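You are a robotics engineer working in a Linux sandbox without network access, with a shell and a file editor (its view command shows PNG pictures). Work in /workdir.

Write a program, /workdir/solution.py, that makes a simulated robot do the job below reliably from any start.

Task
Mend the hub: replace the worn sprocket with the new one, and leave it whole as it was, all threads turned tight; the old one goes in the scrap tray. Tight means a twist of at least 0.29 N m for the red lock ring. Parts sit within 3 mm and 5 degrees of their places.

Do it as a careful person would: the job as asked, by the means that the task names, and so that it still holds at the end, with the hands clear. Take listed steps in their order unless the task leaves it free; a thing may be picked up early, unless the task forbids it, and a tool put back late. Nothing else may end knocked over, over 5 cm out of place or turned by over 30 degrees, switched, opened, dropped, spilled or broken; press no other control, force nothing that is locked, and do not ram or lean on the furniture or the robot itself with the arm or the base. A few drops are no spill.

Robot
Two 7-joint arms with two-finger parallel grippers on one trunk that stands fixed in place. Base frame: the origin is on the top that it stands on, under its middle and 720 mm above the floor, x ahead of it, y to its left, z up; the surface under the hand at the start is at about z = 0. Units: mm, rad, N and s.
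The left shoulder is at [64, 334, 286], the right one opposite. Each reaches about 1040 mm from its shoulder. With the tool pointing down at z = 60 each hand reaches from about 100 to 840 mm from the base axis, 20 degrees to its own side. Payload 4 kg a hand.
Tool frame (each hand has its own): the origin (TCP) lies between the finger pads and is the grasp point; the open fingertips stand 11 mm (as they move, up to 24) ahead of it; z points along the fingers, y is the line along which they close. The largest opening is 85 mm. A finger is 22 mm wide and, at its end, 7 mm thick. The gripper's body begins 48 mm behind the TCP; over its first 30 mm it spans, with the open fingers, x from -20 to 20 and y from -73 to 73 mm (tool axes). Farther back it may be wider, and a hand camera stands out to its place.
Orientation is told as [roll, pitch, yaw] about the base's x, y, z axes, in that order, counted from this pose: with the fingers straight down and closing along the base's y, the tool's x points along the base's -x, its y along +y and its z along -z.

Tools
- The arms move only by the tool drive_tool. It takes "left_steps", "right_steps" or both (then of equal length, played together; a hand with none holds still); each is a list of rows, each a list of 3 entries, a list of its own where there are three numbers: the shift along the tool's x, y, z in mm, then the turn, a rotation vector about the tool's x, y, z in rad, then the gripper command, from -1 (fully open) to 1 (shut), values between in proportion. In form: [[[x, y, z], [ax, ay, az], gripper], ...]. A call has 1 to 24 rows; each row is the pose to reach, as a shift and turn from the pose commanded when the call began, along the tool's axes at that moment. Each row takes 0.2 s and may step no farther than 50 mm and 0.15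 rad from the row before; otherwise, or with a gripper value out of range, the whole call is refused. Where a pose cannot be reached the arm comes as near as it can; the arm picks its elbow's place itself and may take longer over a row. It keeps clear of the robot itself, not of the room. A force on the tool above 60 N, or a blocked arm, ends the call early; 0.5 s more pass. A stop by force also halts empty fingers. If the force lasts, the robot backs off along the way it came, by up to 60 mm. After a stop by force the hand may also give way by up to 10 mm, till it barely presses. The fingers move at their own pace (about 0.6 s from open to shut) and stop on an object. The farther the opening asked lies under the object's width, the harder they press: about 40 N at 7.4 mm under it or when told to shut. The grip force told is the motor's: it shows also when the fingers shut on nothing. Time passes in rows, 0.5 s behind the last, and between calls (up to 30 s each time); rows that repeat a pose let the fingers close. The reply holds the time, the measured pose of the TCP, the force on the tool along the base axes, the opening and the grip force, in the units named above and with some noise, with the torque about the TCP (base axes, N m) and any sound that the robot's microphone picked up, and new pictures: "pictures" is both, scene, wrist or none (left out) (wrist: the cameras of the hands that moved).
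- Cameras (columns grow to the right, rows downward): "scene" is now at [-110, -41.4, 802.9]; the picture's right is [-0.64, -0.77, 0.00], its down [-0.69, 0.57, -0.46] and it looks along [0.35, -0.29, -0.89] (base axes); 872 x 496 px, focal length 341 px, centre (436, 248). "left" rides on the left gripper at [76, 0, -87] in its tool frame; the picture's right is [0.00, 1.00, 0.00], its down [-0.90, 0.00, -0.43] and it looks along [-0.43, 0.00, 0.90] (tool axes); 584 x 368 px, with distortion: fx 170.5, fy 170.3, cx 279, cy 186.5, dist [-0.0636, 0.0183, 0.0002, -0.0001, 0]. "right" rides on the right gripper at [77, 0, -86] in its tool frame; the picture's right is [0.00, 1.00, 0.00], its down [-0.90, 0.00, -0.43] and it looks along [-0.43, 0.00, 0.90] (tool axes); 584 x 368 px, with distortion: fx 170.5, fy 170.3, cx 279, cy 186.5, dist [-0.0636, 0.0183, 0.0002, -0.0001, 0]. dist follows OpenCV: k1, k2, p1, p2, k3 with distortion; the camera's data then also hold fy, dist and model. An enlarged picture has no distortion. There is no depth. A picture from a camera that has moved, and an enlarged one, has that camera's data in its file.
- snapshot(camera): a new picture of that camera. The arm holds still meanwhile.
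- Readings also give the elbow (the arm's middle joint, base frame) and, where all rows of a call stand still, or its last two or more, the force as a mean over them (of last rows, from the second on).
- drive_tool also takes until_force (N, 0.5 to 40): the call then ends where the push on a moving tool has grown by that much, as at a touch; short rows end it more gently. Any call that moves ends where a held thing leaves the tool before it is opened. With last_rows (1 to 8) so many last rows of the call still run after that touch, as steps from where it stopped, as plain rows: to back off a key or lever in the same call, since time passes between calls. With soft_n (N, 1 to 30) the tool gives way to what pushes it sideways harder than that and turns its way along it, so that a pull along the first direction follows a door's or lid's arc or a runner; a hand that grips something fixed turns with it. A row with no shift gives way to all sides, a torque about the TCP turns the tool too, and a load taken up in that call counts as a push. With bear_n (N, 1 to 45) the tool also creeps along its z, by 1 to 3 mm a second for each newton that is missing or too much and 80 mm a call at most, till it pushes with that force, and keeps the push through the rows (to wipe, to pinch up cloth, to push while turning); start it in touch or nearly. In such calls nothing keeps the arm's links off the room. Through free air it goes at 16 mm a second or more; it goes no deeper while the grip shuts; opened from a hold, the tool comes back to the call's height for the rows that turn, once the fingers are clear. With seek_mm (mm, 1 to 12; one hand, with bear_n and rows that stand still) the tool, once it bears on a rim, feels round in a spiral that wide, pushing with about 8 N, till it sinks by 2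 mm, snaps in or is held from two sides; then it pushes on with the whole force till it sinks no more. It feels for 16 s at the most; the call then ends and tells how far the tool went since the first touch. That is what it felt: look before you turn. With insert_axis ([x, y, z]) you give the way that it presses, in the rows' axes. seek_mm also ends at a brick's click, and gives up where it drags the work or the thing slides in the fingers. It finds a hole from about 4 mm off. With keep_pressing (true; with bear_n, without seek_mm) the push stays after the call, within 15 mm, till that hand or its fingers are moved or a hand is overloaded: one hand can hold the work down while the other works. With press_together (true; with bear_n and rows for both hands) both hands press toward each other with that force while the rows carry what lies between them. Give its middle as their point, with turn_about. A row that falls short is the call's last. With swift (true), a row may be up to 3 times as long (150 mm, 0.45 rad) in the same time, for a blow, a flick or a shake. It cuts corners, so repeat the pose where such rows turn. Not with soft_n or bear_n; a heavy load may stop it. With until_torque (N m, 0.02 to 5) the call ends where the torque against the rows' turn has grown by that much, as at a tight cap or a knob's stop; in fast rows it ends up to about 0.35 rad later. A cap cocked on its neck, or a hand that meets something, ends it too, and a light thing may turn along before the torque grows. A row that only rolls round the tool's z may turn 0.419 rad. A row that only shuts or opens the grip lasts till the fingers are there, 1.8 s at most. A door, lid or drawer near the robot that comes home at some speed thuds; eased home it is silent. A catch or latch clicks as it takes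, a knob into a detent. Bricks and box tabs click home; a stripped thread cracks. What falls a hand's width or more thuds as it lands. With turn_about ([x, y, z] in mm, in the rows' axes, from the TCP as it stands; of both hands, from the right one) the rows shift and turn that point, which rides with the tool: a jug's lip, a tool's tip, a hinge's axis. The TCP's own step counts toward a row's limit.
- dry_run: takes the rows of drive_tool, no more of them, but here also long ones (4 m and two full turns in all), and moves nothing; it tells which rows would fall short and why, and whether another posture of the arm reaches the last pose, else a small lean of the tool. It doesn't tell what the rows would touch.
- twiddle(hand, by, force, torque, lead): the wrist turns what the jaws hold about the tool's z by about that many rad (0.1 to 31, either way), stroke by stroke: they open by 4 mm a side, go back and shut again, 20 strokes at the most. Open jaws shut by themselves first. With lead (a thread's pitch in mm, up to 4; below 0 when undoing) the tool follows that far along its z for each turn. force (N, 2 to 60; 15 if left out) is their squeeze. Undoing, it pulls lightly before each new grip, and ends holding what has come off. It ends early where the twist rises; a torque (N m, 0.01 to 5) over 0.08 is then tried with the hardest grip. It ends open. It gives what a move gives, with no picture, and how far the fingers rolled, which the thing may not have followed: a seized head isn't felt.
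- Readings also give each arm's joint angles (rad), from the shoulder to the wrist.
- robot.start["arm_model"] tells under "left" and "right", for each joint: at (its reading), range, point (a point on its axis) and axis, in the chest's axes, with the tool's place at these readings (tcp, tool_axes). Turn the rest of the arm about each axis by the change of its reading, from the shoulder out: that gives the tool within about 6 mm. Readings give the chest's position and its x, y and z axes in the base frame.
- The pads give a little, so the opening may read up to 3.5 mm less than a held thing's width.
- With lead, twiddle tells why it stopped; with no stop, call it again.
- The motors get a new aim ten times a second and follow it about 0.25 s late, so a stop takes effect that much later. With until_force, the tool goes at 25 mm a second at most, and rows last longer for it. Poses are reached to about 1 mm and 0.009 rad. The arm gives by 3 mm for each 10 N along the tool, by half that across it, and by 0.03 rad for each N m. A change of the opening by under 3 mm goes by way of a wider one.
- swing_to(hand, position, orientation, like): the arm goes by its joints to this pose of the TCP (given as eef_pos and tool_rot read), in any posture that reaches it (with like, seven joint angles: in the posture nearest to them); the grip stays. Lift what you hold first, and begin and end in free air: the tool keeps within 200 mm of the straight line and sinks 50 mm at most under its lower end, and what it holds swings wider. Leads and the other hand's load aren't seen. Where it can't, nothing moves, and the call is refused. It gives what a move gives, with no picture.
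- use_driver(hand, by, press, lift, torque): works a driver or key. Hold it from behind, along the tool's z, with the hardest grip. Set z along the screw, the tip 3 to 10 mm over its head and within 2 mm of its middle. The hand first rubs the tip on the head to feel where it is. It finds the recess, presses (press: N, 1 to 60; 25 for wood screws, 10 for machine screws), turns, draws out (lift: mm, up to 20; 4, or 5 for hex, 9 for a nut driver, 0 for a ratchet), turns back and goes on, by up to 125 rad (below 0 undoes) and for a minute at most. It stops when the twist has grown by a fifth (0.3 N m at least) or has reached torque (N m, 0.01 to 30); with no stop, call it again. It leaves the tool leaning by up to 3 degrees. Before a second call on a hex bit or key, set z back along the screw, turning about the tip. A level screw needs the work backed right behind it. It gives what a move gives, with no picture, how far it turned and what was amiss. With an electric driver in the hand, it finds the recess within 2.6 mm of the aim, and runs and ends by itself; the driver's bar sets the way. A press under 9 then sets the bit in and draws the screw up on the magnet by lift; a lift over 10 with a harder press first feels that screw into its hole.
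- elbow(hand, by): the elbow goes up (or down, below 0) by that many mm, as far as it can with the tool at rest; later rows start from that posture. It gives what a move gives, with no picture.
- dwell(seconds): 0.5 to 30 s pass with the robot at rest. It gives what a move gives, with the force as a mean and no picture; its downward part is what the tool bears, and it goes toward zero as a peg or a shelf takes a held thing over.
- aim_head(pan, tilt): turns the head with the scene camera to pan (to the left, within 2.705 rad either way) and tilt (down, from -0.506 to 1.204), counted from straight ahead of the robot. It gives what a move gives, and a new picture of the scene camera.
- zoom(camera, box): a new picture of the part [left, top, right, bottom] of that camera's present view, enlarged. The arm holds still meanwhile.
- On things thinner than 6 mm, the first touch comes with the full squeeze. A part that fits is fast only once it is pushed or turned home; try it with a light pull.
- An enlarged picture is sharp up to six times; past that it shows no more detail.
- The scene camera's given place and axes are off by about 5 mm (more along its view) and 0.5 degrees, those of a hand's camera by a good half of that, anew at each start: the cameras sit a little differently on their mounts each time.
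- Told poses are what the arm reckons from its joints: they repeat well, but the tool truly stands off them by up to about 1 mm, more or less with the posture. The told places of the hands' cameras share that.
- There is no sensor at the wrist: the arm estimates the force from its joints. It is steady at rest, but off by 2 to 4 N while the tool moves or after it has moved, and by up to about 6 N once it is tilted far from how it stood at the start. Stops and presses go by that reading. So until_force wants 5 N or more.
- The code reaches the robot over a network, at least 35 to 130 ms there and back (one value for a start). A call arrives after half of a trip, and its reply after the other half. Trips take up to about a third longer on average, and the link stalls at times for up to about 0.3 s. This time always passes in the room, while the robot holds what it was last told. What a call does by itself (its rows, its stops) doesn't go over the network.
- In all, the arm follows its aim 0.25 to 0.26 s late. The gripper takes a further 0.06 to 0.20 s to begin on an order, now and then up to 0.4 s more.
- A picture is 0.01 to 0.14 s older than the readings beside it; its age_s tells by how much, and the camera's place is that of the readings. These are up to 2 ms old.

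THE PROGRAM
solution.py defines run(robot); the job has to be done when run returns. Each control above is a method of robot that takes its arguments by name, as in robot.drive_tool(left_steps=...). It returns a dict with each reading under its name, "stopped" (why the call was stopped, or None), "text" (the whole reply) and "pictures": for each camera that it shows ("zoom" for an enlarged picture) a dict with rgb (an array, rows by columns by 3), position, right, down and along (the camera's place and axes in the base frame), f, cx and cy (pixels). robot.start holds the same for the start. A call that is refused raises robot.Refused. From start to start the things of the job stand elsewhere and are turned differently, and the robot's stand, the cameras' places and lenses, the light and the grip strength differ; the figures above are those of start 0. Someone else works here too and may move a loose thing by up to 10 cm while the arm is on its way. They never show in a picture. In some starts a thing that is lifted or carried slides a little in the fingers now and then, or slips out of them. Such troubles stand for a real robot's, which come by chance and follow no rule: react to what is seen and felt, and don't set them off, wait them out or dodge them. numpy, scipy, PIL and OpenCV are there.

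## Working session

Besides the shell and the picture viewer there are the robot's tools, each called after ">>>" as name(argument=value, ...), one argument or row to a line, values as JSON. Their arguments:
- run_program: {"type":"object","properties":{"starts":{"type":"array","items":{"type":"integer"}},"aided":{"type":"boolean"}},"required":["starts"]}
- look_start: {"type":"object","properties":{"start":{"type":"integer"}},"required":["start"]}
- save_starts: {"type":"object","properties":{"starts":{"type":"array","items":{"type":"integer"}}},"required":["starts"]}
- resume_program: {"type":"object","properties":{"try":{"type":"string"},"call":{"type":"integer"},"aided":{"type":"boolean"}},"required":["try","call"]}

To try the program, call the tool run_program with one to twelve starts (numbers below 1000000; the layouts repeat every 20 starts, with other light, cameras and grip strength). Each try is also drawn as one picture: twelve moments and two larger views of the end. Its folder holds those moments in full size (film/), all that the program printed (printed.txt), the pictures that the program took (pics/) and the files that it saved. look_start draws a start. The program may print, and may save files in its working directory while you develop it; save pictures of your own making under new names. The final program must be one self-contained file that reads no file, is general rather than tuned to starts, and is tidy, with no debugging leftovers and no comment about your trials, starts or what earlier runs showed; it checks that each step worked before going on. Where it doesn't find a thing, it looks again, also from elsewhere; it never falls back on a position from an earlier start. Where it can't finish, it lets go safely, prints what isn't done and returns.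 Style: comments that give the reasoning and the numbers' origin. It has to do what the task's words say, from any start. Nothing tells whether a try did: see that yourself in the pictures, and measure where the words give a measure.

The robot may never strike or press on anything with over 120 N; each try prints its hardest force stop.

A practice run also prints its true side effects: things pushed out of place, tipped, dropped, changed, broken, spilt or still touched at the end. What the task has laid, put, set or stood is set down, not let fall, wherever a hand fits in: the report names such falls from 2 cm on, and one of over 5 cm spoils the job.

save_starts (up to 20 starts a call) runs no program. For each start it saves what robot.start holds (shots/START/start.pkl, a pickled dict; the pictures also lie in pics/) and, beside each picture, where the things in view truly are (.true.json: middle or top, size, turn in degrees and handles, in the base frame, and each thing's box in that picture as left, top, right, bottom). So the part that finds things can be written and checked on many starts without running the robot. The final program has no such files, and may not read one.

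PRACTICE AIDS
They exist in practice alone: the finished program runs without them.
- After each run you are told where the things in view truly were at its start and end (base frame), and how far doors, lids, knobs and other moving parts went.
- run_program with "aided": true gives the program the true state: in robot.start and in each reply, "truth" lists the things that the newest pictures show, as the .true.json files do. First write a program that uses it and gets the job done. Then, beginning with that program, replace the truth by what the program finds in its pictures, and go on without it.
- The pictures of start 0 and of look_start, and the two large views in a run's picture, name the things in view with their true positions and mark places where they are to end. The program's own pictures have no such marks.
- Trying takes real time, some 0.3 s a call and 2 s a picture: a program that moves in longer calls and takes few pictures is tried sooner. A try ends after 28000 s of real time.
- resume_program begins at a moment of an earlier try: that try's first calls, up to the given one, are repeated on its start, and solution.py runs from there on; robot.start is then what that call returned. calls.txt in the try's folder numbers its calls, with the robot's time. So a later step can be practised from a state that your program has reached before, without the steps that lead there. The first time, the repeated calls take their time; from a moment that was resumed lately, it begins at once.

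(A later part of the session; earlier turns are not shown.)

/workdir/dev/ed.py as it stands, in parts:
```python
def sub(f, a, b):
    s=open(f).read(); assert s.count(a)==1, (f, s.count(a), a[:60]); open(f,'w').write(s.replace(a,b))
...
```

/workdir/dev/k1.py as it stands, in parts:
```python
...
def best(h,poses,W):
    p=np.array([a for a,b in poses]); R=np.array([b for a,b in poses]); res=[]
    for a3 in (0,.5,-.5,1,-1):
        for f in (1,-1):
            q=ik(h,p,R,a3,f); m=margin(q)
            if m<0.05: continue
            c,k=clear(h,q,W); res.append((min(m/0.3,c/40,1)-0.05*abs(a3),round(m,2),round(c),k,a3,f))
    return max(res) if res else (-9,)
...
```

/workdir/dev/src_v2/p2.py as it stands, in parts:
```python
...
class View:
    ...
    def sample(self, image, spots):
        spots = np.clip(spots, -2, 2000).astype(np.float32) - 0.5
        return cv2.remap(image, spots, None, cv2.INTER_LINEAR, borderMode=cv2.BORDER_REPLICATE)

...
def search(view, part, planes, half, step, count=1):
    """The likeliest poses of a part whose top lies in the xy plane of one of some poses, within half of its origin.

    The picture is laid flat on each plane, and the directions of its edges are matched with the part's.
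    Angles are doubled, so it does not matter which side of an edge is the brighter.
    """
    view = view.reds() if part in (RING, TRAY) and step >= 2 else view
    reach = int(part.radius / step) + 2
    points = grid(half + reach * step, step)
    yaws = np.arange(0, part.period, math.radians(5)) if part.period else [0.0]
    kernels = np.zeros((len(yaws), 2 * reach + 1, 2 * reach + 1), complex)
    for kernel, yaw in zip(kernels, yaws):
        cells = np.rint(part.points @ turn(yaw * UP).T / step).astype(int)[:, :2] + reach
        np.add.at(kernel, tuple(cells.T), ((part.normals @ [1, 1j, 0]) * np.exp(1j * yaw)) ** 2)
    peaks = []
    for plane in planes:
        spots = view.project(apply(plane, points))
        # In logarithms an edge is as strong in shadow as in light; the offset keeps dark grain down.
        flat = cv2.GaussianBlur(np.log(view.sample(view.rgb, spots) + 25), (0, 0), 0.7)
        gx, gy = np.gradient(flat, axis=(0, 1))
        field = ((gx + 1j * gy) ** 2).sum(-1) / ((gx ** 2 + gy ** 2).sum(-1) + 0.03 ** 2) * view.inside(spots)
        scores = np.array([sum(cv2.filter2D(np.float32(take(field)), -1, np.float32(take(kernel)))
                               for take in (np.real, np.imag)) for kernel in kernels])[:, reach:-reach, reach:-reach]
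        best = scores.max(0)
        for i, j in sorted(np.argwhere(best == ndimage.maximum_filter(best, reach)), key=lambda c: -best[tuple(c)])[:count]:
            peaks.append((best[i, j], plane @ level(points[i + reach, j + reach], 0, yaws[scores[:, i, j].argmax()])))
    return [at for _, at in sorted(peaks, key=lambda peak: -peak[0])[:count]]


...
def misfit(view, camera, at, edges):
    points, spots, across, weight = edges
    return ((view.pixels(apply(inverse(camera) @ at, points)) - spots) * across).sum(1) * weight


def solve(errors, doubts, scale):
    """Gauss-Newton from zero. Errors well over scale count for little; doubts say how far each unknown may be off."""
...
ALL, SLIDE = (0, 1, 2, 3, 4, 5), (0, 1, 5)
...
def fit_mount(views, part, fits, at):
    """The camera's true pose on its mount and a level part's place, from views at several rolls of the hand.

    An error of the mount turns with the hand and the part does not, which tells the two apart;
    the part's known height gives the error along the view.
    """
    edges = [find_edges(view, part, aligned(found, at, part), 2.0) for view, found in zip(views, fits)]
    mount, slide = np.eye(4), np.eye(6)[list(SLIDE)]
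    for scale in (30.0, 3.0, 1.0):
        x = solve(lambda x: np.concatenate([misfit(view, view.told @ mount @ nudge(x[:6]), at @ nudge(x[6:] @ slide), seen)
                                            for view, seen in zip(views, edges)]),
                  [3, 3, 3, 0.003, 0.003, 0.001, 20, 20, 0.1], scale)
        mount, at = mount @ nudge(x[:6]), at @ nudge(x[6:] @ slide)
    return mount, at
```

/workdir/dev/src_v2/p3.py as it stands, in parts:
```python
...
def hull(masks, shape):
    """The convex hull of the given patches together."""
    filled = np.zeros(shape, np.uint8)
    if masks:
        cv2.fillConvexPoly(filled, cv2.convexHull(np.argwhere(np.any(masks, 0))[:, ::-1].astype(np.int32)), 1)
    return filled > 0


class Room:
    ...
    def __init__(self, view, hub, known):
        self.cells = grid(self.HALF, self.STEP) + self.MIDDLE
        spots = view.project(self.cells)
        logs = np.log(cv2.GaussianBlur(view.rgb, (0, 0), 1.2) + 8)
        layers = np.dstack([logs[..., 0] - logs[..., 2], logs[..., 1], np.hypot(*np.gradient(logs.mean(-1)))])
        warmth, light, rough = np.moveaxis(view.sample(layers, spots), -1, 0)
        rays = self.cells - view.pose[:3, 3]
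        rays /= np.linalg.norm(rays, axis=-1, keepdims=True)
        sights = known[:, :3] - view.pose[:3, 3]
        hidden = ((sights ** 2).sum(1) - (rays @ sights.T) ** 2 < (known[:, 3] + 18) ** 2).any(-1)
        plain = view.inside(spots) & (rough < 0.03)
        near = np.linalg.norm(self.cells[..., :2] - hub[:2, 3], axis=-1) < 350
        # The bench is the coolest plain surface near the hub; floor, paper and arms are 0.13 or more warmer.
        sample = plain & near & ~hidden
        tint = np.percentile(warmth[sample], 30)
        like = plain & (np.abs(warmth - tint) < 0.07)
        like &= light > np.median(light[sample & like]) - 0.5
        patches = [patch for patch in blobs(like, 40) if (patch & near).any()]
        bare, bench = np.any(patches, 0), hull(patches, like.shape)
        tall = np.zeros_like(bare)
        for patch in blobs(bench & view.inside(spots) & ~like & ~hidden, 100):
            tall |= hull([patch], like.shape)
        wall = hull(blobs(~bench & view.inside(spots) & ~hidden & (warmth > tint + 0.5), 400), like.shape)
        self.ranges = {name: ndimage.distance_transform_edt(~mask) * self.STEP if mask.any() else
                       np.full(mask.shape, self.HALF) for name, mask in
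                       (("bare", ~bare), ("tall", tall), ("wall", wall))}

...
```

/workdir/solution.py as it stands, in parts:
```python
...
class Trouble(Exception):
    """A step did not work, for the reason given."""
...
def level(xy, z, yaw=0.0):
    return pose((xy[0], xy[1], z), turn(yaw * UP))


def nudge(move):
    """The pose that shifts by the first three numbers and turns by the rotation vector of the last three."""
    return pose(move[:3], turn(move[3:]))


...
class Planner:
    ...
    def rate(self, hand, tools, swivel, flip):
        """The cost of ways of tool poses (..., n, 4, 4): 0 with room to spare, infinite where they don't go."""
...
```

```bash
cd /workdir && cat dev/src/p6.py; cat dev/dbg.py; cat dev/sum.sh; cat dev/ed.py
```

```text
# ----------------------------------------------------------------------------------------------- the job

class Job(Body):
    """The steps of the repair."""

    def __init__(self, robot):
        super().__init__(robot)
        self.load = None    # the part in the working hand
        self.held = None    # its pose in the tool frame
        self.borne = 0.0    # the greatest twist that the ring has borne since it was set on

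    def survey(self):
        """Finds the parts and the free room with the head, and then the hub's exact place with a hand."""
        self.scan(GUARD, [ON_HUB[GUARD]])
        view, self.hub = self.lenses["scene"], self.at[GUARD]
        self.at.update({part: raised(self.hub, ON_HUB[part] - ON_HUB[GUARD]) for part in (WORN, RING)})
        self.scan(NEW, [ON_REST])
        self.scan(TRAY, [TRAY.height])
        things = [[*self.at[part][:2, 3], z, radius]
                  for part, z, radius in ((GUARD, 40, 100), (NEW, 15, 80), (TRAY, 12, 130))]
        self.room = Room(view, self.hub, np.vstack([things, MAST_BALLS, *COLUMN_BALLS.values(),
                                                    *(arm_balls(hand, self.joints[hand]) for hand in HANDS)]))
        self.calibrate(self.plan_strokes(-1)[0], GUARD)
        # What the head was off by at the hub, it was off by everywhere.
        shift, self.hub = self.at[GUARD][:3, 3] - self.hub[:3, 3], self.at[GUARD]
        self.mounts["scene"] = inverse(view.told) @ pose(shift) @ view.pose
        self.room.cells += shift
        self.at.update({part: pose(shift) @ self.at[part] for part in (NEW, TRAY)})
        self.at.update({part: raised(self.hub, ON_HUB[part] - ON_HUB[GUARD]) for part in (WORN, RING)})
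        # The guard needs more room than the ring, so it has the first choice of a place.
        plan = self.plan_take(GUARD, "bench", self.handicaps())
        if plan is None:
            raise Trouble("there is no room on the bench for the chain guard")
        self.kept = plan[-1]

    def handicaps(self):
        """A change of hands costs time, more so with a camera to calibrate; but a hand that fails gives way."""
        return {hand: 0.3 * (hand != self.hand) + 0.4 * (hand not in self.mounts)
                + 0.25 * sum(failed == hand for failed, _ in self.failed) for hand in HANDS}

    def prepare(self, hand, part):
        """Calibrates a hand's camera before its first use, on the guard if the hand gets there."""
        if hand not in self.mounts:
            try:
                self.calibrate(hand, GUARD)
            except Trouble:
                self.calibrate(hand, GUARD if part is RING else part)

    # ---- taking and putting

    def grasp(self, part, tool, opening):
        """Lowers the open fingers from just above a pose to it, and shuts them on the part."""
        corners = apply(tool, np.array([[x, 0, finger_reach(grip_width(part))] for x in (-11, 11)]))
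        tool = raised(tool, max(-corners[:, 2].min(), 0))       # a thin part lies flat on the bench
        self.drive(raised(tool, 14 if part is RING else 7), step=15)
        if self.drive(tool, step=3.5, until_force=TOUCH) and self.tool()[2, 3] > tool[2, 3] + 2:
            raise Trouble(f"the fingers came down on top of the {part.name}")
        self.squeeze(part, opening)

    def squeeze(self, part, opening):
        width = self.set_fingers(opening)
        log('width', part.name, width)  #DBG
        if abs(width - grip_width(part)) > 4:
            raise Trouble(f"the fingers missed the {part.name}")

    def take(self, part, place):
        """Grips a part so that it can be brought to its place."""
        if part is RING and self.on_hub(RING):
            self.unscrew()
        else:
            # Where no grip will do for the whole way, the part is first put by, and taken anew from there.
            plan = self.plan_take(part, place, self.handicaps()) or self.plan_take(part, "bench", self.handicaps())
            if plan is None:
                raise Trouble(f"no hand gets at the {part.name}")
            hand, grip, swivel, flip, _ = plan
            log('take', part.name, hand, show(self.at[part] @ grip), swivel, flip)  #DBG
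            self.prepare(hand, part)
            self.reach(hand, self.at[part] @ grip, swivel, flip)
            self.set_fingers(free_width(part))
            # Someone may move the part while the arm is on its way, so look once more from close by.
            for height in (30, 0):
                if self.locate(part) > 30:
                    raise Trouble(f"the {part.name} has been moved")
                if height:
                    self.drive(raised(self.at[part] @ grip, height))
            self.grasp(part, self.at[part] @ grip, 0.0)
        self.load, self.held = part, inverse(self.tool()) @ self.at[part]

    def carry(self, *poses, **options):
        """Moves the load through poses; tells whether it touched something."""
        try:
            return self.drive(*(at @ inverse(self.held) for at in poses), **options)
        finally:
            self.at[self.load] = self.tool() @ self.held

    def holding(self):
        return self.state[self.hand + "_gripper_width"] > grip_width(self.load) - 6

    def check_load(self):
        """Measures how the load sits in the fingers, as it may have slid."""
        part, expected = self.load, self.tool() @ self.held
        view = self.zoom(self.hand, expected, part.radius + 10)
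        # It can slide across the line between the fingers, and tip about that line.
        tipped = [self.tool() @ nudge([0, 0, 12, 0, angle, 0]) @ pose(-12 * UP) @ self.held
                  for angle in np.linspace(-0.45, 0.45, 7)]
        found = recognise(view, part, [expected, *search(view, part, tipped, 15, 1.25, count=2)])
        if found is None or not self.holding():
            raise Trouble(f"the {part.name} is not seen in the fingers")
        self.at[part] = aligned(found, expected, part)
        log('load', part.name, show(found), 'slid', six(inverse(expected) @ self.at[part]) * [1, 1, 1, 57, 57, 57], truth(self, part, found))  #DBG
        self.held = inverse(self.tool()) @ self.at[part]

    def choose_way(self, place):
        """The poses of the load on its best way to a place, of those that the arm says it can follow."""
        goals, goal_costs = self.goals(self.load, place)
        ways, way_costs = self.carries(self.load, self.at[self.load], goals)
        tools, joints = ways @ inverse(self.held), self.angles()
        # The arm shifts its elbow as it needs to, but not far: the present swivel and half of it are rated.
        costs = goal_costs + way_costs + np.min([self.rate(self.hand, tools[:, 2:], share * joints[2], np.sign(joints[5]))
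                                                 for share in (1.0, 0.5, 0.0)], 0)
        for n in np.argsort(costs)[:8]:
            if costs[n] < np.inf:
                rows = self.rows([six(inverse(self.aim) @ tool) for tool in tools[n, 1:-1]])
                if self.hand + " hand would fall short" not in self.call("dry_run", **rows):
                    log('way', place, show(ways[n, -2]), costs[n])  #DBG
                    return ways[n, :-1]
        raise Trouble(f"the {self.load.name} cannot be brought to the {place} in this grip")

    def aim_at_hub(self, goal):
        """Corrects a goal on the hub by a look from where the load was seen, so that the camera's errors cancel."""
        mark, at = (GUARD, self.hub) if self.load is RING else (AXLE, level(self.hub[:2, 3], AXLE_SHOULDER))
        found, share = fit(self.zoom(self.hand, at, mark.radius + 12), mark, at, SLIDE)
        log('aim', mark.name, found[:2, 3] - self.hub[:2, 3], 'share %.2f' % share)  #DBG
        return level(found[:2, 3], goal[2, 3], yaw_of(goal)) if share > SEEN and apart(found, at) < 4 else goal

    def put(self, place):
        """Carries the load to a place and lowers it till it touches; lets go only where it then sits right."""
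        part = self.load
        # The pins leave a plate 2.6 degrees of play either way, so later tries turn it by about that.
        for twist in (0.0, 0.0, 0.03, -0.03, 0.0):
            way = self.choose_way(place)
            if self.carry(way[1], step=5, until_force=25):
                raise Trouble(f"the {part.name} does not come free")
            self.check_load()
            self.carry(*way[2:-1], step=22)
            self.check_load()
            goal = way[-1] @ level((0, 0), 0, twist)
            if place == "hub":
                goal = self.aim_at_hub(goal)
            elif place == "tray":
                if self.locate(TRAY) > 15:
                    continue
                goal = level(self.at[TRAY][:2, 3], goal[2, 3], yaw_of(goal))
            clear = AXLE_TOP + 4 if place == "hub" else TRAY.height + 5
            self.carry(level(goal[:2, 3], clear + part.height, yaw_of(goal)), step=15)
            # The arm gives by 3 mm for 10 N, so the aim lies that much deeper than the seat.
            self.carry(raised(goal, -3.0), step=2.5, until_force=TOUCH)
            log('down', show(self.at[part]), 'over goal %.1f' % (self.at[part][2, 3] - goal[2, 3]))  #DBG
            if self.at[part][2, 3] < goal[2, 3] + SLACK[part]:
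                self.at[part] = goal
                return self.release()
            if place == "bench":
                self.bumps.append([*goal[:2, 3], part.radius, TRAY.height])
        raise Trouble(f"the {part.name} does not go down at the {place}")

    def release(self):
        part, self.load = self.load, None
        self.set_fingers(free_width(part))
        self.drive(raised(self.aim, 18), step=6)
        self.drive(raised(self.aim, 45))

    def lies_at(self, part, place):
        """Tells whether a part, as last seen, lies flat at its place on the "hub", in the "tray" or on the "bench"."""
        at = self.at[part]
        if tilt_of(at) > FLAT:
            return False
        if place == "hub":
            low, high = ON_HUB[part] - 4, ON_HUB[part] + (THREAD + 3 if part is RING else 1)
            return self.on_hub(part) and low < at[2, 3] < high
        if place == "tray":
            return self.in_tray(at) and at[2, 3] < part.height + TRAY_FLOOR + SLACK[part]
        # A part that slipped may have come to lie in the tray, on another part or under the hub's rim.
        return not self.in_tray(at) and at[2, 3] < part.height + 5 and apart(at, self.hub) > part.radius + 90

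    def move(self, part, place):
        """Brings a part to the "hub", the "tray" or the "bench", and sees that it lies there."""
        if not self.lies_at(part, place):
            self.take(part, place)
            self.put(place)
            self.locate(part)
            if not self.lies_at(part, place):
                raise Trouble(f"the {part.name} does not lie right at the {place}")

    # ---- the thread

    def plan_strokes(self, sense):
        """The hand, first tool pose, swivel and flip for strokes on the ring; sense is 1 to tighten, -1 to undo."""
        ring = level(self.hub[:2, 3], self.at[RING][2, 3], yaw_of(self.hub))
        ways = np.array([rolled(ring @ grip, np.linspace(0, sense * STROKE, 9)) for grip in grips(RING)])
        options = self.options(ways, self.handicaps())
        if not options:
            raise Trouble("no hand can turn the lock ring")
        _, hand, n, swivel, flip = options[0]
        return hand, ways[n, 0], swivel, flip

    def strokes(self, sense, count):
        """Before each of so many strokes, sets the open fingers around the ring with the wrist wound back."""
        hand, first, swivel, flip = self.plan_strokes(sense)
        self.prepare(hand, RING)
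        self.reach(hand, first, swivel, flip)
        self.set_fingers(free_width(RING))
        self.drive(raised(first, 40))
        # The guard is bigger than the ring and so tells the axle's place better, as this hand reckons it.
        self.locate(GUARD)
        if not self.lies_at(GUARD, "hub"):
            raise Trouble("the chain guard does not sit on the hub")
        first[:2, 3] = self.at[GUARD][:2, 3]
        for n in range(count):
            first[2, 3] = self.at[RING][2, 3] + RING_HOLD
            if n == 0:
                self.drive(raised(first, 16), step=15)
                if self.drive(first, step=4, until_force=TOUCH):
                    raise Trouble("the fingers came down on top of the lock ring")
            else:
                self.set_fingers(free_width(RING))
                self.roll(-self.rolled_since(first, sense))
                self.drive(first)
            yield n

    def rolled_since(self, first, sense):
        """The tool's roll from a pose, which lies between a little under 0 and a stroke in that sense."""
        return sense * (wrap(sense * yaw_of(inverse(first) @ self.aim) - STROKE / 2) + STROKE / 2)

    def follow(self, angle):
        """Books a turn of the ring, which goes down as it is tightened."""
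        top = np.clip(self.at[RING][2, 3] - angle * PITCH / (2 * math.pi), ON_HUB[RING], ON_HUB[RING] + THREAD)
        self.at[RING] = level(self.hub[:2, 3], top)

    def unscrew(self):
        """Undoes the ring till a light pull lifts it, and ends holding it."""
        for _ in self.strokes(-1, 12):
            self.squeeze(RING, 0.0)
            self.roll(-STROKE, pitch=PITCH)
            self.follow(-STROKE)
            if self.at[RING][2, 3] > ON_HUB[RING] + THREAD - 0.5:
                low = self.aim
                if not self.drive(raised(low, 7), step=2, until_force=TOUCH + 2):
                    self.at[RING] = raised(self.at[RING], self.tool()[2, 3] - low[2, 3])
                    return
                self.drive(low)
        raise Trouble("the lock ring does not come off")

    def twist(self):
        """Turns on by a small step and reads the torque against that; a reading is off by about 0.1 N m."""
        self.roll(0.025)
        return self.state[self.hand + "_wrist_torque"][2]

    def prove(self):
        """Turns the ring on in small steps with the hardest grip, and notes the greatest twist that it bore.

        What the open fingers read is the reading's offset. The pads slip early on the corners of the ring's
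        twelve flats, so the steps go on till they have passed a whole flat (0.52 rad) and some more.
        """
        offset = np.mean([self.twist() for _ in range(4)])
        self.squeeze(RING, 0.0)
        twists = [0.0, 0.0]
        while len(twists) < 34 and self.borne < FIRM_TWIST:
            twists.append(self.twist() - offset)
            self.borne = max(self.borne, np.mean(twists[-3:]))
        log('twists', offset, np.round(twists, 2))  #DBG

    def tighten(self):
        """Screws the ring home and ends open. Six strokes take it there unless the pads slip."""
        self.borne = 0.0
        for _ in self.strokes(1, 10):
            start = self.aim
            if self.at[RING][2, 3] < ON_HUB[RING] + 0.1:
                self.prove()
                if self.borne >= PROVEN_TWIST:
                    break
                self.set_fingers(free_width(RING))
            # Asked 4 mm under the ring's width, the pads press lightly, and slip at the seat before they do harm.
            self.squeeze(RING, grip_width(RING) - 4)
            self.roll(STROKE - self.rolled_since(start, 1), 0.3, PITCH)
            self.follow(STROKE)
        self.set_fingers(free_width(RING))

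    def fit_ring(self):
        """Sets the ring on and tightens it; one that does not take, or jams above its seat, comes off again."""
        self.move(RING, "hub")
        self.tighten()
        self.drive(raised(self.aim, 40))
        self.locate(RING)
        if self.borne < PROVEN_TWIST or self.at[RING][2, 3] > ON_HUB[RING] + THREAD / 2:
            self.move(RING, "bench")
            raise Trouble("the lock ring does not go tight on its seat")

    # ---- when something goes wrong

    def let_go(self):
        """Frees the hand without a fall: what it holds is set down on the bench, or at worst right below."""
        if self.hand is None:
            return
        self.failed.append((self.hand, self.tool()))
        if self.load and self.holding():
            with contextlib.suppress(Trouble):
                self.put("bench")
        if self.load and self.holding():
            with contextlib.suppress(Trouble):
                self.carry(raised(self.at[self.load], -self.at[self.load][2, 3]), step=4, until_force=TOUCH)
        # Fingers that may stand in a plate's holes must not open wider than these.
        self.load = None
        self.set_fingers(max(self.opening[self.hand], free_width(WORN)))
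        self.drive(raised(self.aim, max(160 - self.aim[2, 3], 0)), step=10, until_force=25)

    def find_again(self, part):
        """Looks for a part from where the hand is, and else with the head, the hand out of the way."""
        if self.hand in self.mounts and apart(self.tool(), self.at[part]) < 200:
            for rise in (0, 90):
                with contextlib.suppress(Trouble):
                    self.drive(raised(self.aim, rise))
                    return self.locate(part)
        self.use(None)
        self.scan(part, {part.height, ON_HUB.get(part, part.height)} | ({ON_REST} if part is NEW else set()))

    def insist(self, step, part, *arguments):
        """Does a step; after a mishap it frees the hand, finds the part anew and tries again."""
        self.failed = []
        for tries_left in reversed(range(7)):
            try:
                return step(*arguments)
            except Trouble as trouble:
                log('TROUBLE', trouble)  #DBG
                print('trouble at %.0f s:' % self.state['time'], trouble)  #DBG
                with contextlib.suppress(Trouble):
                    self.let_go()
                if not tries_left:
                    raise
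                lost = trouble.part if isinstance(trouble, Lost) else None
                for thing in dict.fromkeys([lost, part]):
                    if thing and self.room:
                        self.find_again(thing)


def run(robot):
    job = Job(robot)
    steps = [("find the parts", job.survey, None)]
    steps += [(f"bring the {part.name} to the {place}", job.move, part, part, place) for part, place in
              ((RING, "bench"), (GUARD, "bench"), (WORN, "tray"), (NEW, "hub"), (GUARD, "hub"))]
    steps += [("screw the lock ring on tight", job.fit_ring, RING)]
    try:
        job.retract()
        while steps:
            log('STEP', steps[0][0])  #DBG
            job.insist(*steps[0][1:])
            steps.pop(0)
        print(f"The hub is mended; its lock ring bore a twist of {job.borne:.2f} N m.")
    except Trouble as trouble:
        print(f"Stopped: {trouble}. Not done: {'; '.join(step[0] for step in steps)}.")
    with contextlib.suppress(Trouble):
        job.use(None)
    print('time %.0f' % job.state['time'])  #DBG


LOG = open('log.txt', 'w')
np.set_printoptions(precision=2, suppress=True, linewidth=200)
def log(*a): print(*a, file=LOG, flush=True)
def show(at): return '%s yaw %.1f tilt %s' % (at[:3, 3].round(1), math.degrees(yaw_of(at)), np.degrees(at[:2, 2]).round(1))
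def trace(self, control, arguments, reply):
    self.count = getattr(self, 'count', 0) + 1
    h, s = self.hand or 'left', self.state
    if control in ('drive_tool', 'swing_to'):
        log('   #%d %.1f' % (self.count, s['time']), control[:5], len(arguments.get(h + '_steps', [])), h[0], s[h + '_eef_pos'], s[h + '_tool_rot'], 'F', s[h + '_force'],
            'Tz', s[h + '_wrist_torque'][2], 'w', s[h + '_gripper_width'], s[h + '_gripper_force'], np.round(s[h + '_joint angles'], 2) if control == 'swing_to' or len(arguments.get(h + '_steps', [])) > 8 else '',
            (reply.get('stopped') or '')[:90], [x for x in reply['text'].split('\n') if 'sound' in x or 'micro' in x or 'hear' in x] or '')
    elif control == 'dry_run' and 'short' in reply['text']: log('   #%d dry' % self.count, reply['text'][:200])
    elif control in ('zoom', 'snapshot', 'aim_head'): log('   #%d' % self.count, control, arguments.get('camera'))
def truth(self, part, found):
    for t in self.state.get('truth') or []:
        if part.name in t['name'] and 'centre' in t:
            return 'ERR %s yaw %.1f true tilt %s' % ((apply(found, np.array([0, 0, -part.height / 2])) - t['centre']).round(1), math.degrees(wrap(yaw_of(found) - math.radians(t['yaw']), part.period)) if part.period else 0, t['tilt'])
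    return ''
_trace = trace
def trace(self, control, arguments, reply):
    _trace(self, control, arguments, reply)
    if self.state['time'] > LIMIT: raise RuntimeError('watchdog')
LIMIT = 750
#!/bin/bash
for d in /workdir/runs/$1_start*; do echo "== $(basename $d) $(tail -2 $d/printed.txt | tr '\n' ' ' | cut -c1-200)"; grep -h "TROUBLE\|REFUSED" $d/log.txt | cut -c1-130 | uniq -c | head -${2:-8}; done
def sub(f, a, b):
    s=open(f).read(); assert s.count(a)==1, (f, s.count(a), a[:60]); open(f,'w').write(s.replace(a,b))
def between(f, start, end, new):
    s=open(f).read(); i=s.index(start); j=s.index(end, i) if end else len(s); open(f,'w').write(s[:i]+new+s[j:])
```

```bash
cd /workdir/dev && cat > /tmp/e.py <<'EOF'
from ed import *
sub('src/p2.py', """        for i, j in sorted(np.argwhere(best == ndimage.maximum_filter(best, reach)), key=lambda c: -best[tuple(c)])[:count]:
            peaks.append((best[i, j], plane @ level(points[i + reach, j + reach], 0, yaws[scores[:, i, j].argmax()])))
""", """        cells = np.argwhere(best == ndimage.maximum_filter(best, reach))
        for i, j in cells[np.argsort(-best[tuple(cells.T)], kind="stable")[:count]]:
            peaks.append((best[i, j], plane @ level(points[i + reach, j + reach], 0, yaws[scores[:, i, j].argmax()])))
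""")
sub('src/p2.py', """    mount, slide = np.eye(4), np.eye(6)[list(SLIDE)]
    for scale in (30.0, 3.0, 1.0):
        x = solve(lambda x: np.concatenate([misfit(view, view.told @ mount @ nudge(x[:6]), at @ nudge(x[6:] @ slide), seen)
                                            for view, seen in zip(views, edges)]),
                  [3, 3, 3, 0.003, 0.003, 0.001, 20, 20, 0.1], scale)
""", """    mount, slide = np.eye(4), np.eye(6)[list(SLIDE)]

    def errors(x):
        return np.concatenate([misfit(view, view.told @ mount @ nudge(x[:6]), at @ nudge(x[6:] @ slide), seen)
                               for view, seen in zip(views, edges)])

    for scale in (30.0, 3.0, 1.0):
        x = solve(errors, [3, 3, 3, 0.003, 0.003, 0.001, 20, 20, 0.1], scale)
""")
sub('src/p6.py', """        costs = goal_costs + way_costs + np.min([self.rate(self.hand, tools[:, 2:], share * joints[2], np.sign(joints[5]))
                                                 for share in (1.0, 0.5, 0.0)], 0)
""", """        arm_costs = [self.rate(self.hand, tools[:, 2:], share * joints[2], np.sign(joints[5])) for share in (1, 0.5, 0)]
        costs = goal_costs + way_costs + np.min(arm_costs, 0)
""")
sub('src/p3.py', """        sample = plain & near & ~hidden
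        tint""", """        sample = plain & near & ~hidden
        if sample.sum() < 100:
            raise Trouble("the head does not see the bench")
        tint""")
sub('src/p3.py', """        bare, bench = np.any(patches, 0), hull(patches, like.shape)
""", """        bare, bench = np.any([np.zeros_like(like), *patches], 0), hull(patches, like.shape)
""")
EOF
PYTHONPATH=. python3 /tmp/e.py && ./build.sh final && awk 'length>120{print FILENAME": "FNR": "length}' ../solution.py; python3 -m pyflakes ../solution.py 2>/dev/null | head; ./build.sh
```

```text
 1272  8822 67057 ../solution.py
 1315  9185 70208 ../solution.py
```

>>> run_program(
  starts=[240,242,243,246,247,248,252,253,256,257,258,265],
)

```text
start 240: the program ran to its end; ended at 398 s after 242 calls; force stops 0; side effects: none; picture: runs/024_start240/film.png
truly, at the start (base frame, mm): new sprocket middle [184.0, 47.0, 21.0], turned -129.0 degrees; black chain guard middle [260.0, -100.0, 67.0], turned -90.0 degrees; red lock ring middle [260.0, -100.0, 79.0], turned -90.0 degrees; worn sprocket middle [260.0, -100.0, 60.0], turned -90.0 degrees; scrap tray top [290.0, -330.0, 4.0], turned -90.0 degrees; leaflet middle [669.0, -184.0, 133.0], turned -101.0 degrees; scrap tray middle [290.0, -330.0, 13.0], turned -90.0 degrees
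truly, at the end (base frame, mm): new sprocket middle [260.0, -100.0, 60.0], turned -150.0 degrees; black chain guard middle [260.0, -100.0, 67.0], turned -90.0 degrees; red lock ring middle [260.0, -100.0, 79.0], turned -8.0 degrees; worn sprocket middle [293.0, -326.0, 6.0], turned -20.0 degrees; scrap tray top [290.0, -330.0, 4.0], turned -90.0 degrees
The hub is mended; its lock ring bore a twist of 0.71 N m.
time 398

start 242: the program ran to its end; ended at 479 s after 293 calls; force stops 0; side effects: none; picture: runs/024_start242/film.png
truly, at the start (base frame, mm): new sprocket middle [190.0, 85.0, 21.0], turned -77.0 degrees; black chain guard middle [210.0, -150.0, 67.0], turned -90.0 degrees; red lock ring middle [210.0, -150.0, 79.0], turned -90.0 degrees; worn sprocket middle [210.0, -150.0, 60.0], turned -90.0 degrees; scrap tray top [240.0, -380.0, 4.0], turned -90.0 degrees; leaflet middle [598.0, -260.0, 133.0], turned -74.0 degrees; scrap tray middle [240.0, -380.0, 13.0], turned -90.0 degrees
truly, at the end (base frame, mm): new sprocket middle [210.0, -150.0, 60.0], turned -90.0 degrees; black chain guard middle [210.0, -150.0, 67.0], turned -90.0 degrees; red lock ring middle [210.0, -150.0, 79.0], turned -37.0 degrees; worn sprocket middle [242.0, -378.0, 6.0], turned -20.0 degrees; scrap tray top [240.0, -380.0, 4.0], turned -90.0 degrees
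trouble at 146 s: stopped in row 8 (left hand): the held thing left the tool; the commanded pose is now the measured one
trouble at 233 s: stopped in row 5 (left hand): the held thing left the tool; the commanded pose is now the measured one
trouble at 257 s: stopped in row 14 (left hand): the held thing left the tool; the commanded pose is now the measured one
The hub is mended; its lock ring bore a twist of 0.77 N m.
time 479

start 243: the program ran to its end; ended at 411 s after 263 calls; force stops 0; side effects: none; picture: runs/024_start243/film.png
truly, at the start (base frame, mm): new sprocket middle [341.0, 149.0, 21.0], turned -63.0 degrees; black chain guard middle [210.0, 50.0, 67.0], turned -90.0 degrees; red lock ring middle [210.0, 50.0, 79.0], turned -90.0 degrees; worn sprocket middle [210.0, 50.0, 60.0], turned -90.0 degrees; scrap tray top [240.0, -180.0, 4.0], turned -90.0 degrees; leaflet middle [616.0, -10.0, 133.0], turned -77.0 degrees; sprocket rest middle [341.0, 149.0, 10.0], turned -63.0 degrees; scrap tray middle [240.0, -180.0, 13.0], turned -90.0 degrees
truly, at the end (base frame, mm): new sprocket middle [210.0, 50.0, 60.0], turned -90.0 degrees; black chain guard middle [210.0, 50.0, 67.0], turned -90.0 degrees; red lock ring middle [210.0, 50.0, 79.0], turned -40.0 degrees; worn sprocket middle [243.0, -181.0, 6.0], turned -80.0 degrees; scrap tray top [240.0, -180.0, 4.0], turned -90.0 degrees
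trouble at 101 s: the lock ring is not seen in the fingers
The hub is mended; its lock ring bore a twist of 0.75 N m.
time 411

start 246: the program ran to its end; ended at 550 s after 316 calls; force stops 0; side effects: none; picture: runs/024_start246/film.png
truly, at the start (base frame, mm): new sprocket middle [842.0, 30.0, 21.0], turned 164.0 degrees; black chain guard middle [600.0, 140.0, 67.0], turned 180.0 degrees; red lock ring middle [600.0, 140.0, 79.0], turned 180.0 degrees; worn sprocket middle [600.0, 140.0, 60.0], turned 180.0 degrees; scrap tray top [370.0, 110.0, 4.0], turned 180.0 degrees; leaflet middle [680.0, -265.0, 133.0], turned -169.0 degrees; scrap tray middle [370.0, 110.0, 13.0], turned 180.0 degrees
truly, at the end (base frame, mm): new sprocket middle [600.0, 139.0, 60.0], turned -180.0 degrees; black chain guard middle [600.0, 139.0, 67.0], turned -180.0 degrees; red lock ring middle [600.0, 140.0, 79.0], turned -129.0 degrees; worn sprocket middle [369.0, 108.0, 6.0], turned 160.0 degrees; scrap tray top [370.0, 110.0, 4.0], turned 180.0 degrees
trouble at 209 s: stopped in row 9 (left hand): the held thing left the tool; the commanded pose is now the measured one
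trouble at 243 s: the right camera's views of the new sprocket disagree
trouble at 341 s: stopped in row 9 (left hand): the held thing left the tool; the commanded pose is now the measured one
The hub is mended; its lock ring bore a twist of 0.65 N m.
time 550

start 247: the program ran to its end; ended at 381 s after 230 calls; force stops 0; side effects: none; picture: runs/024_start247/film.png
truly, at the start (base frame, mm): new sprocket middle [729.0, 106.0, 21.0], turned 160.0 degrees; black chain guard middle [500.0, 90.0, 67.0], turned 180.0 degrees; red lock ring middle [500.0, 90.0, 79.0], turned 180.0 degrees; worn sprocket middle [500.0, 90.0, 60.0], turned 180.0 degrees; scrap tray top [270.0, 60.0, 4.0], turned 180.0 degrees; leaflet middle [548.0, -189.0, 133.0], turned -169.0 degrees; scrap tray middle [270.0, 60.0, 13.0], turned 180.0 degrees; sprocket rest middle [729.0, 106.0, 10.0], turned 160.0 degrees
truly, at the end (base frame, mm): new sprocket middle [500.0, 90.0, 60.0], turned 120.0 degrees; black chain guard middle [500.0, 90.0, 67.0], turned -180.0 degrees; red lock ring middle [500.0, 90.0, 79.0], turned -123.0 degrees; worn sprocket middle [274.0, 56.0, 6.0], turned 120.0 degrees; scrap tray top [270.0, 60.0, 4.0], turned 180.0 degrees
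The hub is mended; its lock ring bore a twist of 0.66 N m.
time 381

start 248: the program ran to its end; ended at 388 s after 232 calls; force stops 0; side effects: none; picture: runs/024_start248/film.png
truly, at the start (base frame, mm): new sprocket middle [182.0, 92.0, 21.0], turned -115.0 degrees; black chain guard middle [260.0, -100.0, 67.0], turned -90.0 degrees; red lock ring middle [260.0, -100.0, 79.0], turned -90.0 degrees; worn sprocket middle [260.0, -100.0, 60.0], turned -90.0 degrees; scrap tray top [290.0, -330.0, 4.0], turned -90.0 degrees; scrap tray middle [290.0, -330.0, 13.0], turned -90.0 degrees; leaflet middle [648.0, -177.0, 133.0], turned -96.0 degrees
truly, at the end (base frame, mm): new sprocket middle [260.0, -100.0, 60.0], turned -90.0 degrees; black chain guard middle [260.0, -100.0, 67.0], turned -90.0 degrees; red lock ring middle [260.0, -100.0, 79.0], turned -6.0 degrees; worn sprocket middle [294.0, -327.0, 6.0], turned -100.0 degrees; scrap tray top [290.0, -330.0, 4.0], turned -90.0 degrees
The hub is mended; its lock ring bore a twist of 0.72 N m.
time 388

start 252: the program ran to its end; ended at 406 s after 246 calls; force stops 0; side effects: none; picture: runs/024_start252/film.png
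truly, at the start (base frame, mm): new sprocket middle [162.0, 81.0, 21.0], turned -104.0 degrees; black chain guard middle [210.0, -150.0, 67.0], turned -90.0 degrees; red lock ring middle [210.0, -150.0, 79.0], turned -90.0 degrees; worn sprocket middle [210.0, -150.0, 60.0], turned -90.0 degrees; scrap tray top [240.0, -380.0, 4.0], turned -90.0 degrees; leaflet middle [532.0, -246.0, 133.0], turned -97.0 degrees; scrap tray middle [240.0, -380.0, 13.0], turned -90.0 degrees
truly, at the end (base frame, mm): new sprocket middle [210.0, -150.0, 60.0], turned -90.0 degrees; black chain guard middle [210.0, -150.0, 67.0], turned -90.0 degrees; red lock ring middle [210.0, -150.0, 79.0], turned -38.0 degrees; worn sprocket middle [241.0, -377.0, 6.0], turned -100.0 degrees; scrap tray top [240.0, -380.0, 4.0], turned -90.0 degrees
trouble at 224 s: the chain guard has been moved
The hub is mended; its lock ring bore a twist of 0.67 N m.
time 406

start 253: the program ran to its end; ended at 382 s after 226 calls; force stops 0; side effects: none; picture: runs/024_start253/film.png
truly, at the start (base frame, mm): new sprocket middle [778.0, 76.0, 21.0], turned -152.0 degrees; black chain guard middle [550.0, 140.0, 67.0], turned -180.0 degrees; red lock ring middle [550.0, 140.0, 79.0], turned -180.0 degrees; worn sprocket middle [550.0, 140.0, 60.0], turned -180.0 degrees; scrap tray top [320.0, 110.0, 4.0], turned -180.0 degrees; scrap tray middle [320.0, 110.0, 13.0], turned -180.0 degrees; leaflet middle [650.0, -185.0, 133.0], turned 176.0 degrees; sprocket rest middle [778.0, 76.0, 10.0], turned -152.0 degrees
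truly, at the end (base frame, mm): new sprocket middle [550.0, 140.0, 60.0], turned -180.0 degrees; black chain guard middle [550.0, 140.0, 67.0], turned -180.0 degrees; red lock ring middle [550.0, 140.0, 79.0], turned -129.0 degrees; worn sprocket middle [323.0, 106.0, 6.0], turned 120.0 degrees; scrap tray top [320.0, 110.0, 4.0], turned 180.0 degrees
The hub is mended; its lock ring bore a twist of 0.75 N m.
time 382

start 256: the program ran to its end; ended at 418 s after 239 calls; force stops 0; side effects: none; picture: runs/024_start256/film.png
truly, at the start (base frame, mm): new sprocket middle [802.0, -28.0, 21.0], turned 164.0 degrees; black chain guard middle [600.0, 90.0, 67.0], turned 180.0 degrees; red lock ring middle [600.0, 90.0, 79.0], turned 180.0 degrees; worn sprocket middle [600.0, 90.0, 60.0], turned 180.0 degrees; scrap tray top [370.0, 60.0, 4.0], turned 180.0 degrees; scrap tray middle [370.0, 60.0, 13.0], turned 180.0 degrees; leaflet middle [704.0, -285.0, 133.0], turned 173.0 degrees
truly, at the end (base frame, mm): new sprocket middle [600.0, 89.0, 60.0], turned -180.0 degrees; black chain guard middle [600.0, 90.0, 67.0], turned -180.0 degrees; red lock ring middle [600.0, 90.0, 79.0], turned -123.0 degrees; worn sprocket middle [367.0, 57.0, 6.0], turned 140.0 degrees; scrap tray top [370.0, 60.0, 4.0], turned 180.0 degrees
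The hub is mended; its lock ring bore a twist of 0.73 N m.
time 418

start 257: the program ran to its end; ended at 394 s after 224 calls; force stops 0; side effects: none; picture: runs/024_start257/film.png
truly, at the start (base frame, mm): new sprocket middle [744.0, 194.0, 21.0], turned -148.0 degrees; black chain guard middle [600.0, 140.0, 67.0], turned -180.0 degrees; red lock ring middle [600.0, 140.0, 79.0], turned -180.0 degrees; worn sprocket middle [600.0, 140.0, 60.0], turned -180.0 degrees; scrap tray top [370.0, 110.0, 4.0], turned -180.0 degrees; scrap tray middle [370.0, 110.0, 13.0], turned -180.0 degrees; sprocket rest middle [744.0, 194.0, 10.0], turned -148.0 degrees; leaflet middle [711.0, -111.0, 133.0], turned -176.0 degrees
truly, at the end (base frame, mm): new sprocket middle [600.0, 140.0, 60.0], turned -120.0 degrees; black chain guard middle [600.0, 140.0, 67.0], turned -180.0 degrees; red lock ring middle [600.0, 140.0, 79.0], turned -115.0 degrees; worn sprocket middle [373.0, 112.0, 6.0], turned 140.0 degrees; scrap tray top [370.0, 110.0, 4.0], turned 180.0 degrees
The hub is mended; its lock ring bore a twist of 0.69 N m.
time 394

start 258: the program ran to its end; ended at 489 s after 272 calls; force stops 0; side effects: none; picture: runs/024_start258/film.png
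truly, at the start (base frame, mm): new sprocket middle [147.0, 125.0, 21.0], turned -103.0 degrees; black chain guard middle [210.0, -50.0, 67.0], turned -90.0 degrees; red lock ring middle [210.0, -50.0, 79.0], turned -90.0 degrees; worn sprocket middle [210.0, -50.0, 60.0], turned -90.0 degrees; scrap tray top [240.0, -280.0, 4.0], turned -90.0 degrees; leaflet middle [546.0, -120.0, 133.0], turned -104.0 degrees; scrap tray middle [240.0, -280.0, 13.0], turned -90.0 degrees
truly, at the end (base frame, mm): new sprocket middle [210.0, -50.0, 60.0], turned -90.0 degrees; black chain guard middle [210.0, -50.0, 67.0], turned -90.0 degrees; red lock ring middle [210.0, -50.0, 79.0], turned 62.0 degrees; worn sprocket middle [239.0, -279.0, 6.0], turned -20.0 degrees; scrap tray top [240.0, -280.0, 4.0], turned -90.0 degrees
trouble at 284 s: the lock ring is not in sight
trouble at 316 s: the lock ring cannot be brought to the hub in this grip
The hub is mended; its lock ring bore a twist of 0.66 N m.
time 489

start 265: the program ran to its end; ended at 446 s after 249 calls; force stops 0; side effects: none; picture: runs/024_start265/film.png
truly, at the start (base frame, mm): new sprocket middle [374.0, 547.0, 21.0], turned -156.0 degrees; black chain guard middle [290.0, 346.0, 67.0], turned -135.0 degrees; red lock ring middle [290.0, 346.0, 79.0], turned -135.0 degrees; worn sprocket middle [290.0, 346.0, 60.0], turned -135.0 degrees; scrap tray top [148.0, 163.0, 4.0], turned -135.0 degrees; leaflet middle [539.0, 255.0, 133.0], turned -134.0 degrees; scrap tray middle [148.0, 163.0, 13.0], turned -135.0 degrees; sprocket rest middle [374.0, 547.0, 10.0], turned -156.0 degrees
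truly, at the end (base frame, mm): new sprocket middle [290.0, 346.0, 60.0], turned 165.0 degrees; black chain guard middle [290.0, 347.0, 67.0], turned -135.0 degrees; red lock ring middle [290.0, 346.0, 79.0], turned -70.0 degrees; worn sprocket middle [148.0, 159.0, 6.0], turned -100.0 degrees; scrap tray top [149.0, 163.0, 4.0], turned -135.0 degrees
The hub is mended; its lock ring bore a twist of 0.67 N m.
time 446
```

```bash
cd /workdir/runs/024_start246 && grep -n "STEP\|TROUBLE\|calibrate\|take \|way \|down \|twists" log.txt | cut -c1-220; echo; awk '/TROUBLE/{c++} c==1' log.txt | head -70 | cut -c1-210
```

```text
2:STEP find the parts
30:calibrate left [-0.39  2.9   0.92 -0.17 -0.11  0.01] [601.1 139.4  71. ] yaw 0.2 tilt [0. 0.] 
31:STEP bring the lock ring to the bench
78:way bench [532.8 319.1  16. ] yaw 0.0 tilt [0. 0.] 0.48069542907914703
89:down [534.3 318.6  15.7] yaw -0.1 tilt [-0.1  0.2] over goal -0.3
96:STEP bring the chain guard to the bench
97:take chain guard left [586.9 164.4  84.9] yaw -59.8 tilt [ 14.4 -24.8] 0.0 1
114:way bench [832.8 319.1   9. ] yaw 20.0 tilt [0. 0.] 0.7854214931244281
125:down [834.2 317.3   9.3] yaw 19.7 tilt [-0.2 -0. ] over goal 0.3
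132:STEP bring the worn sprocket to the tray
133:take worn sprocket left [587.5 115.6  76.9] yaw 60.2 tilt [14.2 24.9] 0.0 1
150:way tray [362.9 107.    8. ] yaw -20.0 tilt [0. 0.] 0.05230524091154165
164:down [370.3 108.9  14. ] yaw -20.2 tilt [-0.4  0.2] over goal 6.0
171:STEP bring the new sprocket to the hub
172:take new sprocket left [819.1  38.6  37.9] yaw -15.6 tilt [27.6 -7.7] -0.5 1
189:way hub [601.1 139.4  62. ] yaw 60.2 tilt [0. 0.] 0.04656424648302747
195:TROUBLE stopped in row 9 (left hand): the held thing left the tool; the commanded pose is now the measured one
205:take new sprocket right [773.5  55.   32.3] yaw -14.8 tilt [ 38.9 -10.9] 0.0 1
224:calibrate right [ 1.31 55.74 18.86 14.03 -0.01 -0.04] [801.5  47.9  24.9] yaw 44.8 tilt [0. 0.] 
225:TROUBLE the right camera's views of the new sprocket disagree
246:take new sprocket left [775.   55.6  30.9] yaw -14.7 tilt [ 39.2 -10.7] -1.0 1
264:way hub [601.1 139.4  62. ] yaw 60.2 tilt [0. 0.] 0.6372085481481424
277:down [601.8 139.1  72.9] yaw 60.5 tilt [-0.3 -0.2] over goal 10.9
278:way hub [601.1 139.4  62. ] yaw 60.2 tilt [0. 0.] 0.01699702345788965
291:down [601.7 139.6  62.1] yaw 60.4 tilt [0.3 0.2] over goal 0.1
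298:STEP bring the chain guard to the hub
299:take chain guard left [811.6 335.7  22.9] yaw -40.3 tilt [ 21.8 -18.5] 0.0 1
316:way hub [601.1 139.4  71. ] yaw 0.2 tilt [0. 0.] 0.0512028962189323
318:TROUBLE stopped in row 9 (left hand): the held thing left the tool; the commanded pose is now the measured one
328:take chain guard left [803.3 309.7  22.9] yaw 19.9 tilt [26.9  9.7] -0.5 1
345:way hub [601.1 139.4  71. ] yaw 0.2 tilt [0. 0.] 0.09975601746393004
358:down [601.9 139.6  78.5] yaw 0.5 tilt [0.2 0.4] over goal 7.5
359:way hub [601.1 139.4  71. ] yaw 0.2 tilt [0. 0.] 0.2153523886911252
372:down [601.6 139.1  71.8] yaw 0.4 tilt [-0.3 -0.1] over goal 0.8
379:STEP screw the lock ring on tight
380:take lock ring left [534.4 318.7  25. ] yaw -150.0 tilt [0. 0.] 0.0 1
397:way hub [601.1 139.4  93. ] yaw 0.2 tilt [0. 0.] 0.002726356486730541
410:down [601.7 139.7  92. ] yaw 0.3 tilt [0.3 0.2] over goal -1.0
485:twists -0.0075 [0.   0.   0.5  0.57 0.32 0.37 0.26 0.32 0.19 0.09 0.13 0.13 0.58 0.49 0.49 0.48 0.65 0.84]

TROUBLE stopped in row 9 (left hand): the held thing left the tool; the commanded pose is now the measured one
   #122 210.7 drive 2 l [733.1, 73.4, 57.8] [-0.023, 0.567, 2.95] F [0.6, 1.5, -0.1] Tz -0.02 w 79.2 0.0   
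   #123 215.4 drive 11 l [733.6, 74.6, 160.7] [-0.023, 0.567, 2.95] F [0.1, 1.3, -0.5] Tz -0.2 w 79.2 0.1 [ 0.29  0.79 -0.25  1.35  0.65  0.54 -0.72]  
   #124 216.2 drive 1 l [733.4, 74.1, 160.1] [-0.023, 0.567, 2.95] F [0.4, 2.2, -0.2] Tz -0.23 w 79.2 0.1   
   #125 zoom left
  fit new sprocket [762.3  70.6  45. ] yaw 50.1 tilt [-2.7  1.3] share 0.00 rival 0.00
   #126 snapshot left
   #127 zoom left
  fit new sprocket [802.7  47.   24.9] yaw 45.6 tilt [-14.    4.2] share 1.00 rival 0.00
measure left new sprocket [802.7  47.   24.9] yaw 45.6 tilt [-14.    4.2] 
take new sprocket right [773.5  55.   32.3] yaw -14.8 tilt [ 38.9 -10.9] 0.0 1
travel [302.76 347.6  482.57] 2 [ 1.89  0.26  2.34  1.42 -0.19  1.89 -2.73]
   #128 227.2 swing 0 l [568.4, 299.2, 387.6] [0.352, 0.627, -1.524] F [-1.4, -0.6, -1.6] Tz -0.11 w 79.2 0.1 [ 1.1   0.48  1.03  1.41  0.26  1.22 -1.74]  
   #129 231.4 swing 0 l [302.9, 347.7, 482.5] [0.005, -0.002, -0.004] F [1.6, 1.4, 1.2] Tz 0.04 w 79.2 0.1 [ 1.83  0.3   2.41  1.44 -0.21  1.91 -2.61]  
   #130 232.3 drive 1 l [302.9, 347.5, 482.5] [0.0, -0.009, 0.002] F [1.6, 1.4, 1.4] Tz -0.19 w 79.2 0.0   
travel [714.46  71.64 260.  ] 2 [0.8  1.06 0.   1.03 0.94 0.87 1.51]
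   #131 236.0 swing 0 r [714.0, 72.0, 259.8] [-0.012, -0.783, -0.258] F [0.2, -0.6, -0.9] Tz -0.05 w 85.1 0.1 [ 0.79  0.91 -0.03  0.87  0.81  1.09  1.78]  
   #132 237.6 drive 4 r [714.1, 72.1, 117.2] [-0.01, -0.783, -0.258] F [-0.4, 0.4, -0.4] Tz -0.16 w 85.1 0.0   
   #133 zoom right
  fit new sprocket [795.9  48.1  24.2] yaw 45.6 tilt [-13.8   3.8] share 0.97 rival 0.00
measure right new sprocket [795.9  48.1  24.2] yaw 45.6 tilt [-13.8   3.8] 
   #134 zoom right
   #135 240.2 drive 5 r [714.6, 71.9, 117.8] [0.731, 0.295, -2.152] F [-0.9, -0.3, 0.5] Tz 0.07 w 85.1 0.0   
   #136 zoom right
   #137 242.7 drive 5 r [715.0, 71.7, 117.3] [-0.644, 0.482, 1.855] F [0.5, -0.9, 1.6] Tz -0.05 w 85.1 0.0   
   #138 zoom right
  fit new sprocket [795.9  48.1  24.2] yaw 45.6 tilt [-13.8   3.8] share 0.97 rival 0.00
  fit new sprocket [797.8  50.9  26.2] yaw 45.7 tilt [-14.4   3.9] share 0.89 rival 0.00
  fit new sprocket [798.6  47.2  28.1] yaw 45.1 tilt [-13.4   4.8] share 0.77 rival 0.00
calibrate right [ 1.31 55.74 18.86 14.03 -0.01 -0.04] [801.5  47.9  24.9] yaw 44.8 tilt [0. 0.] 
```

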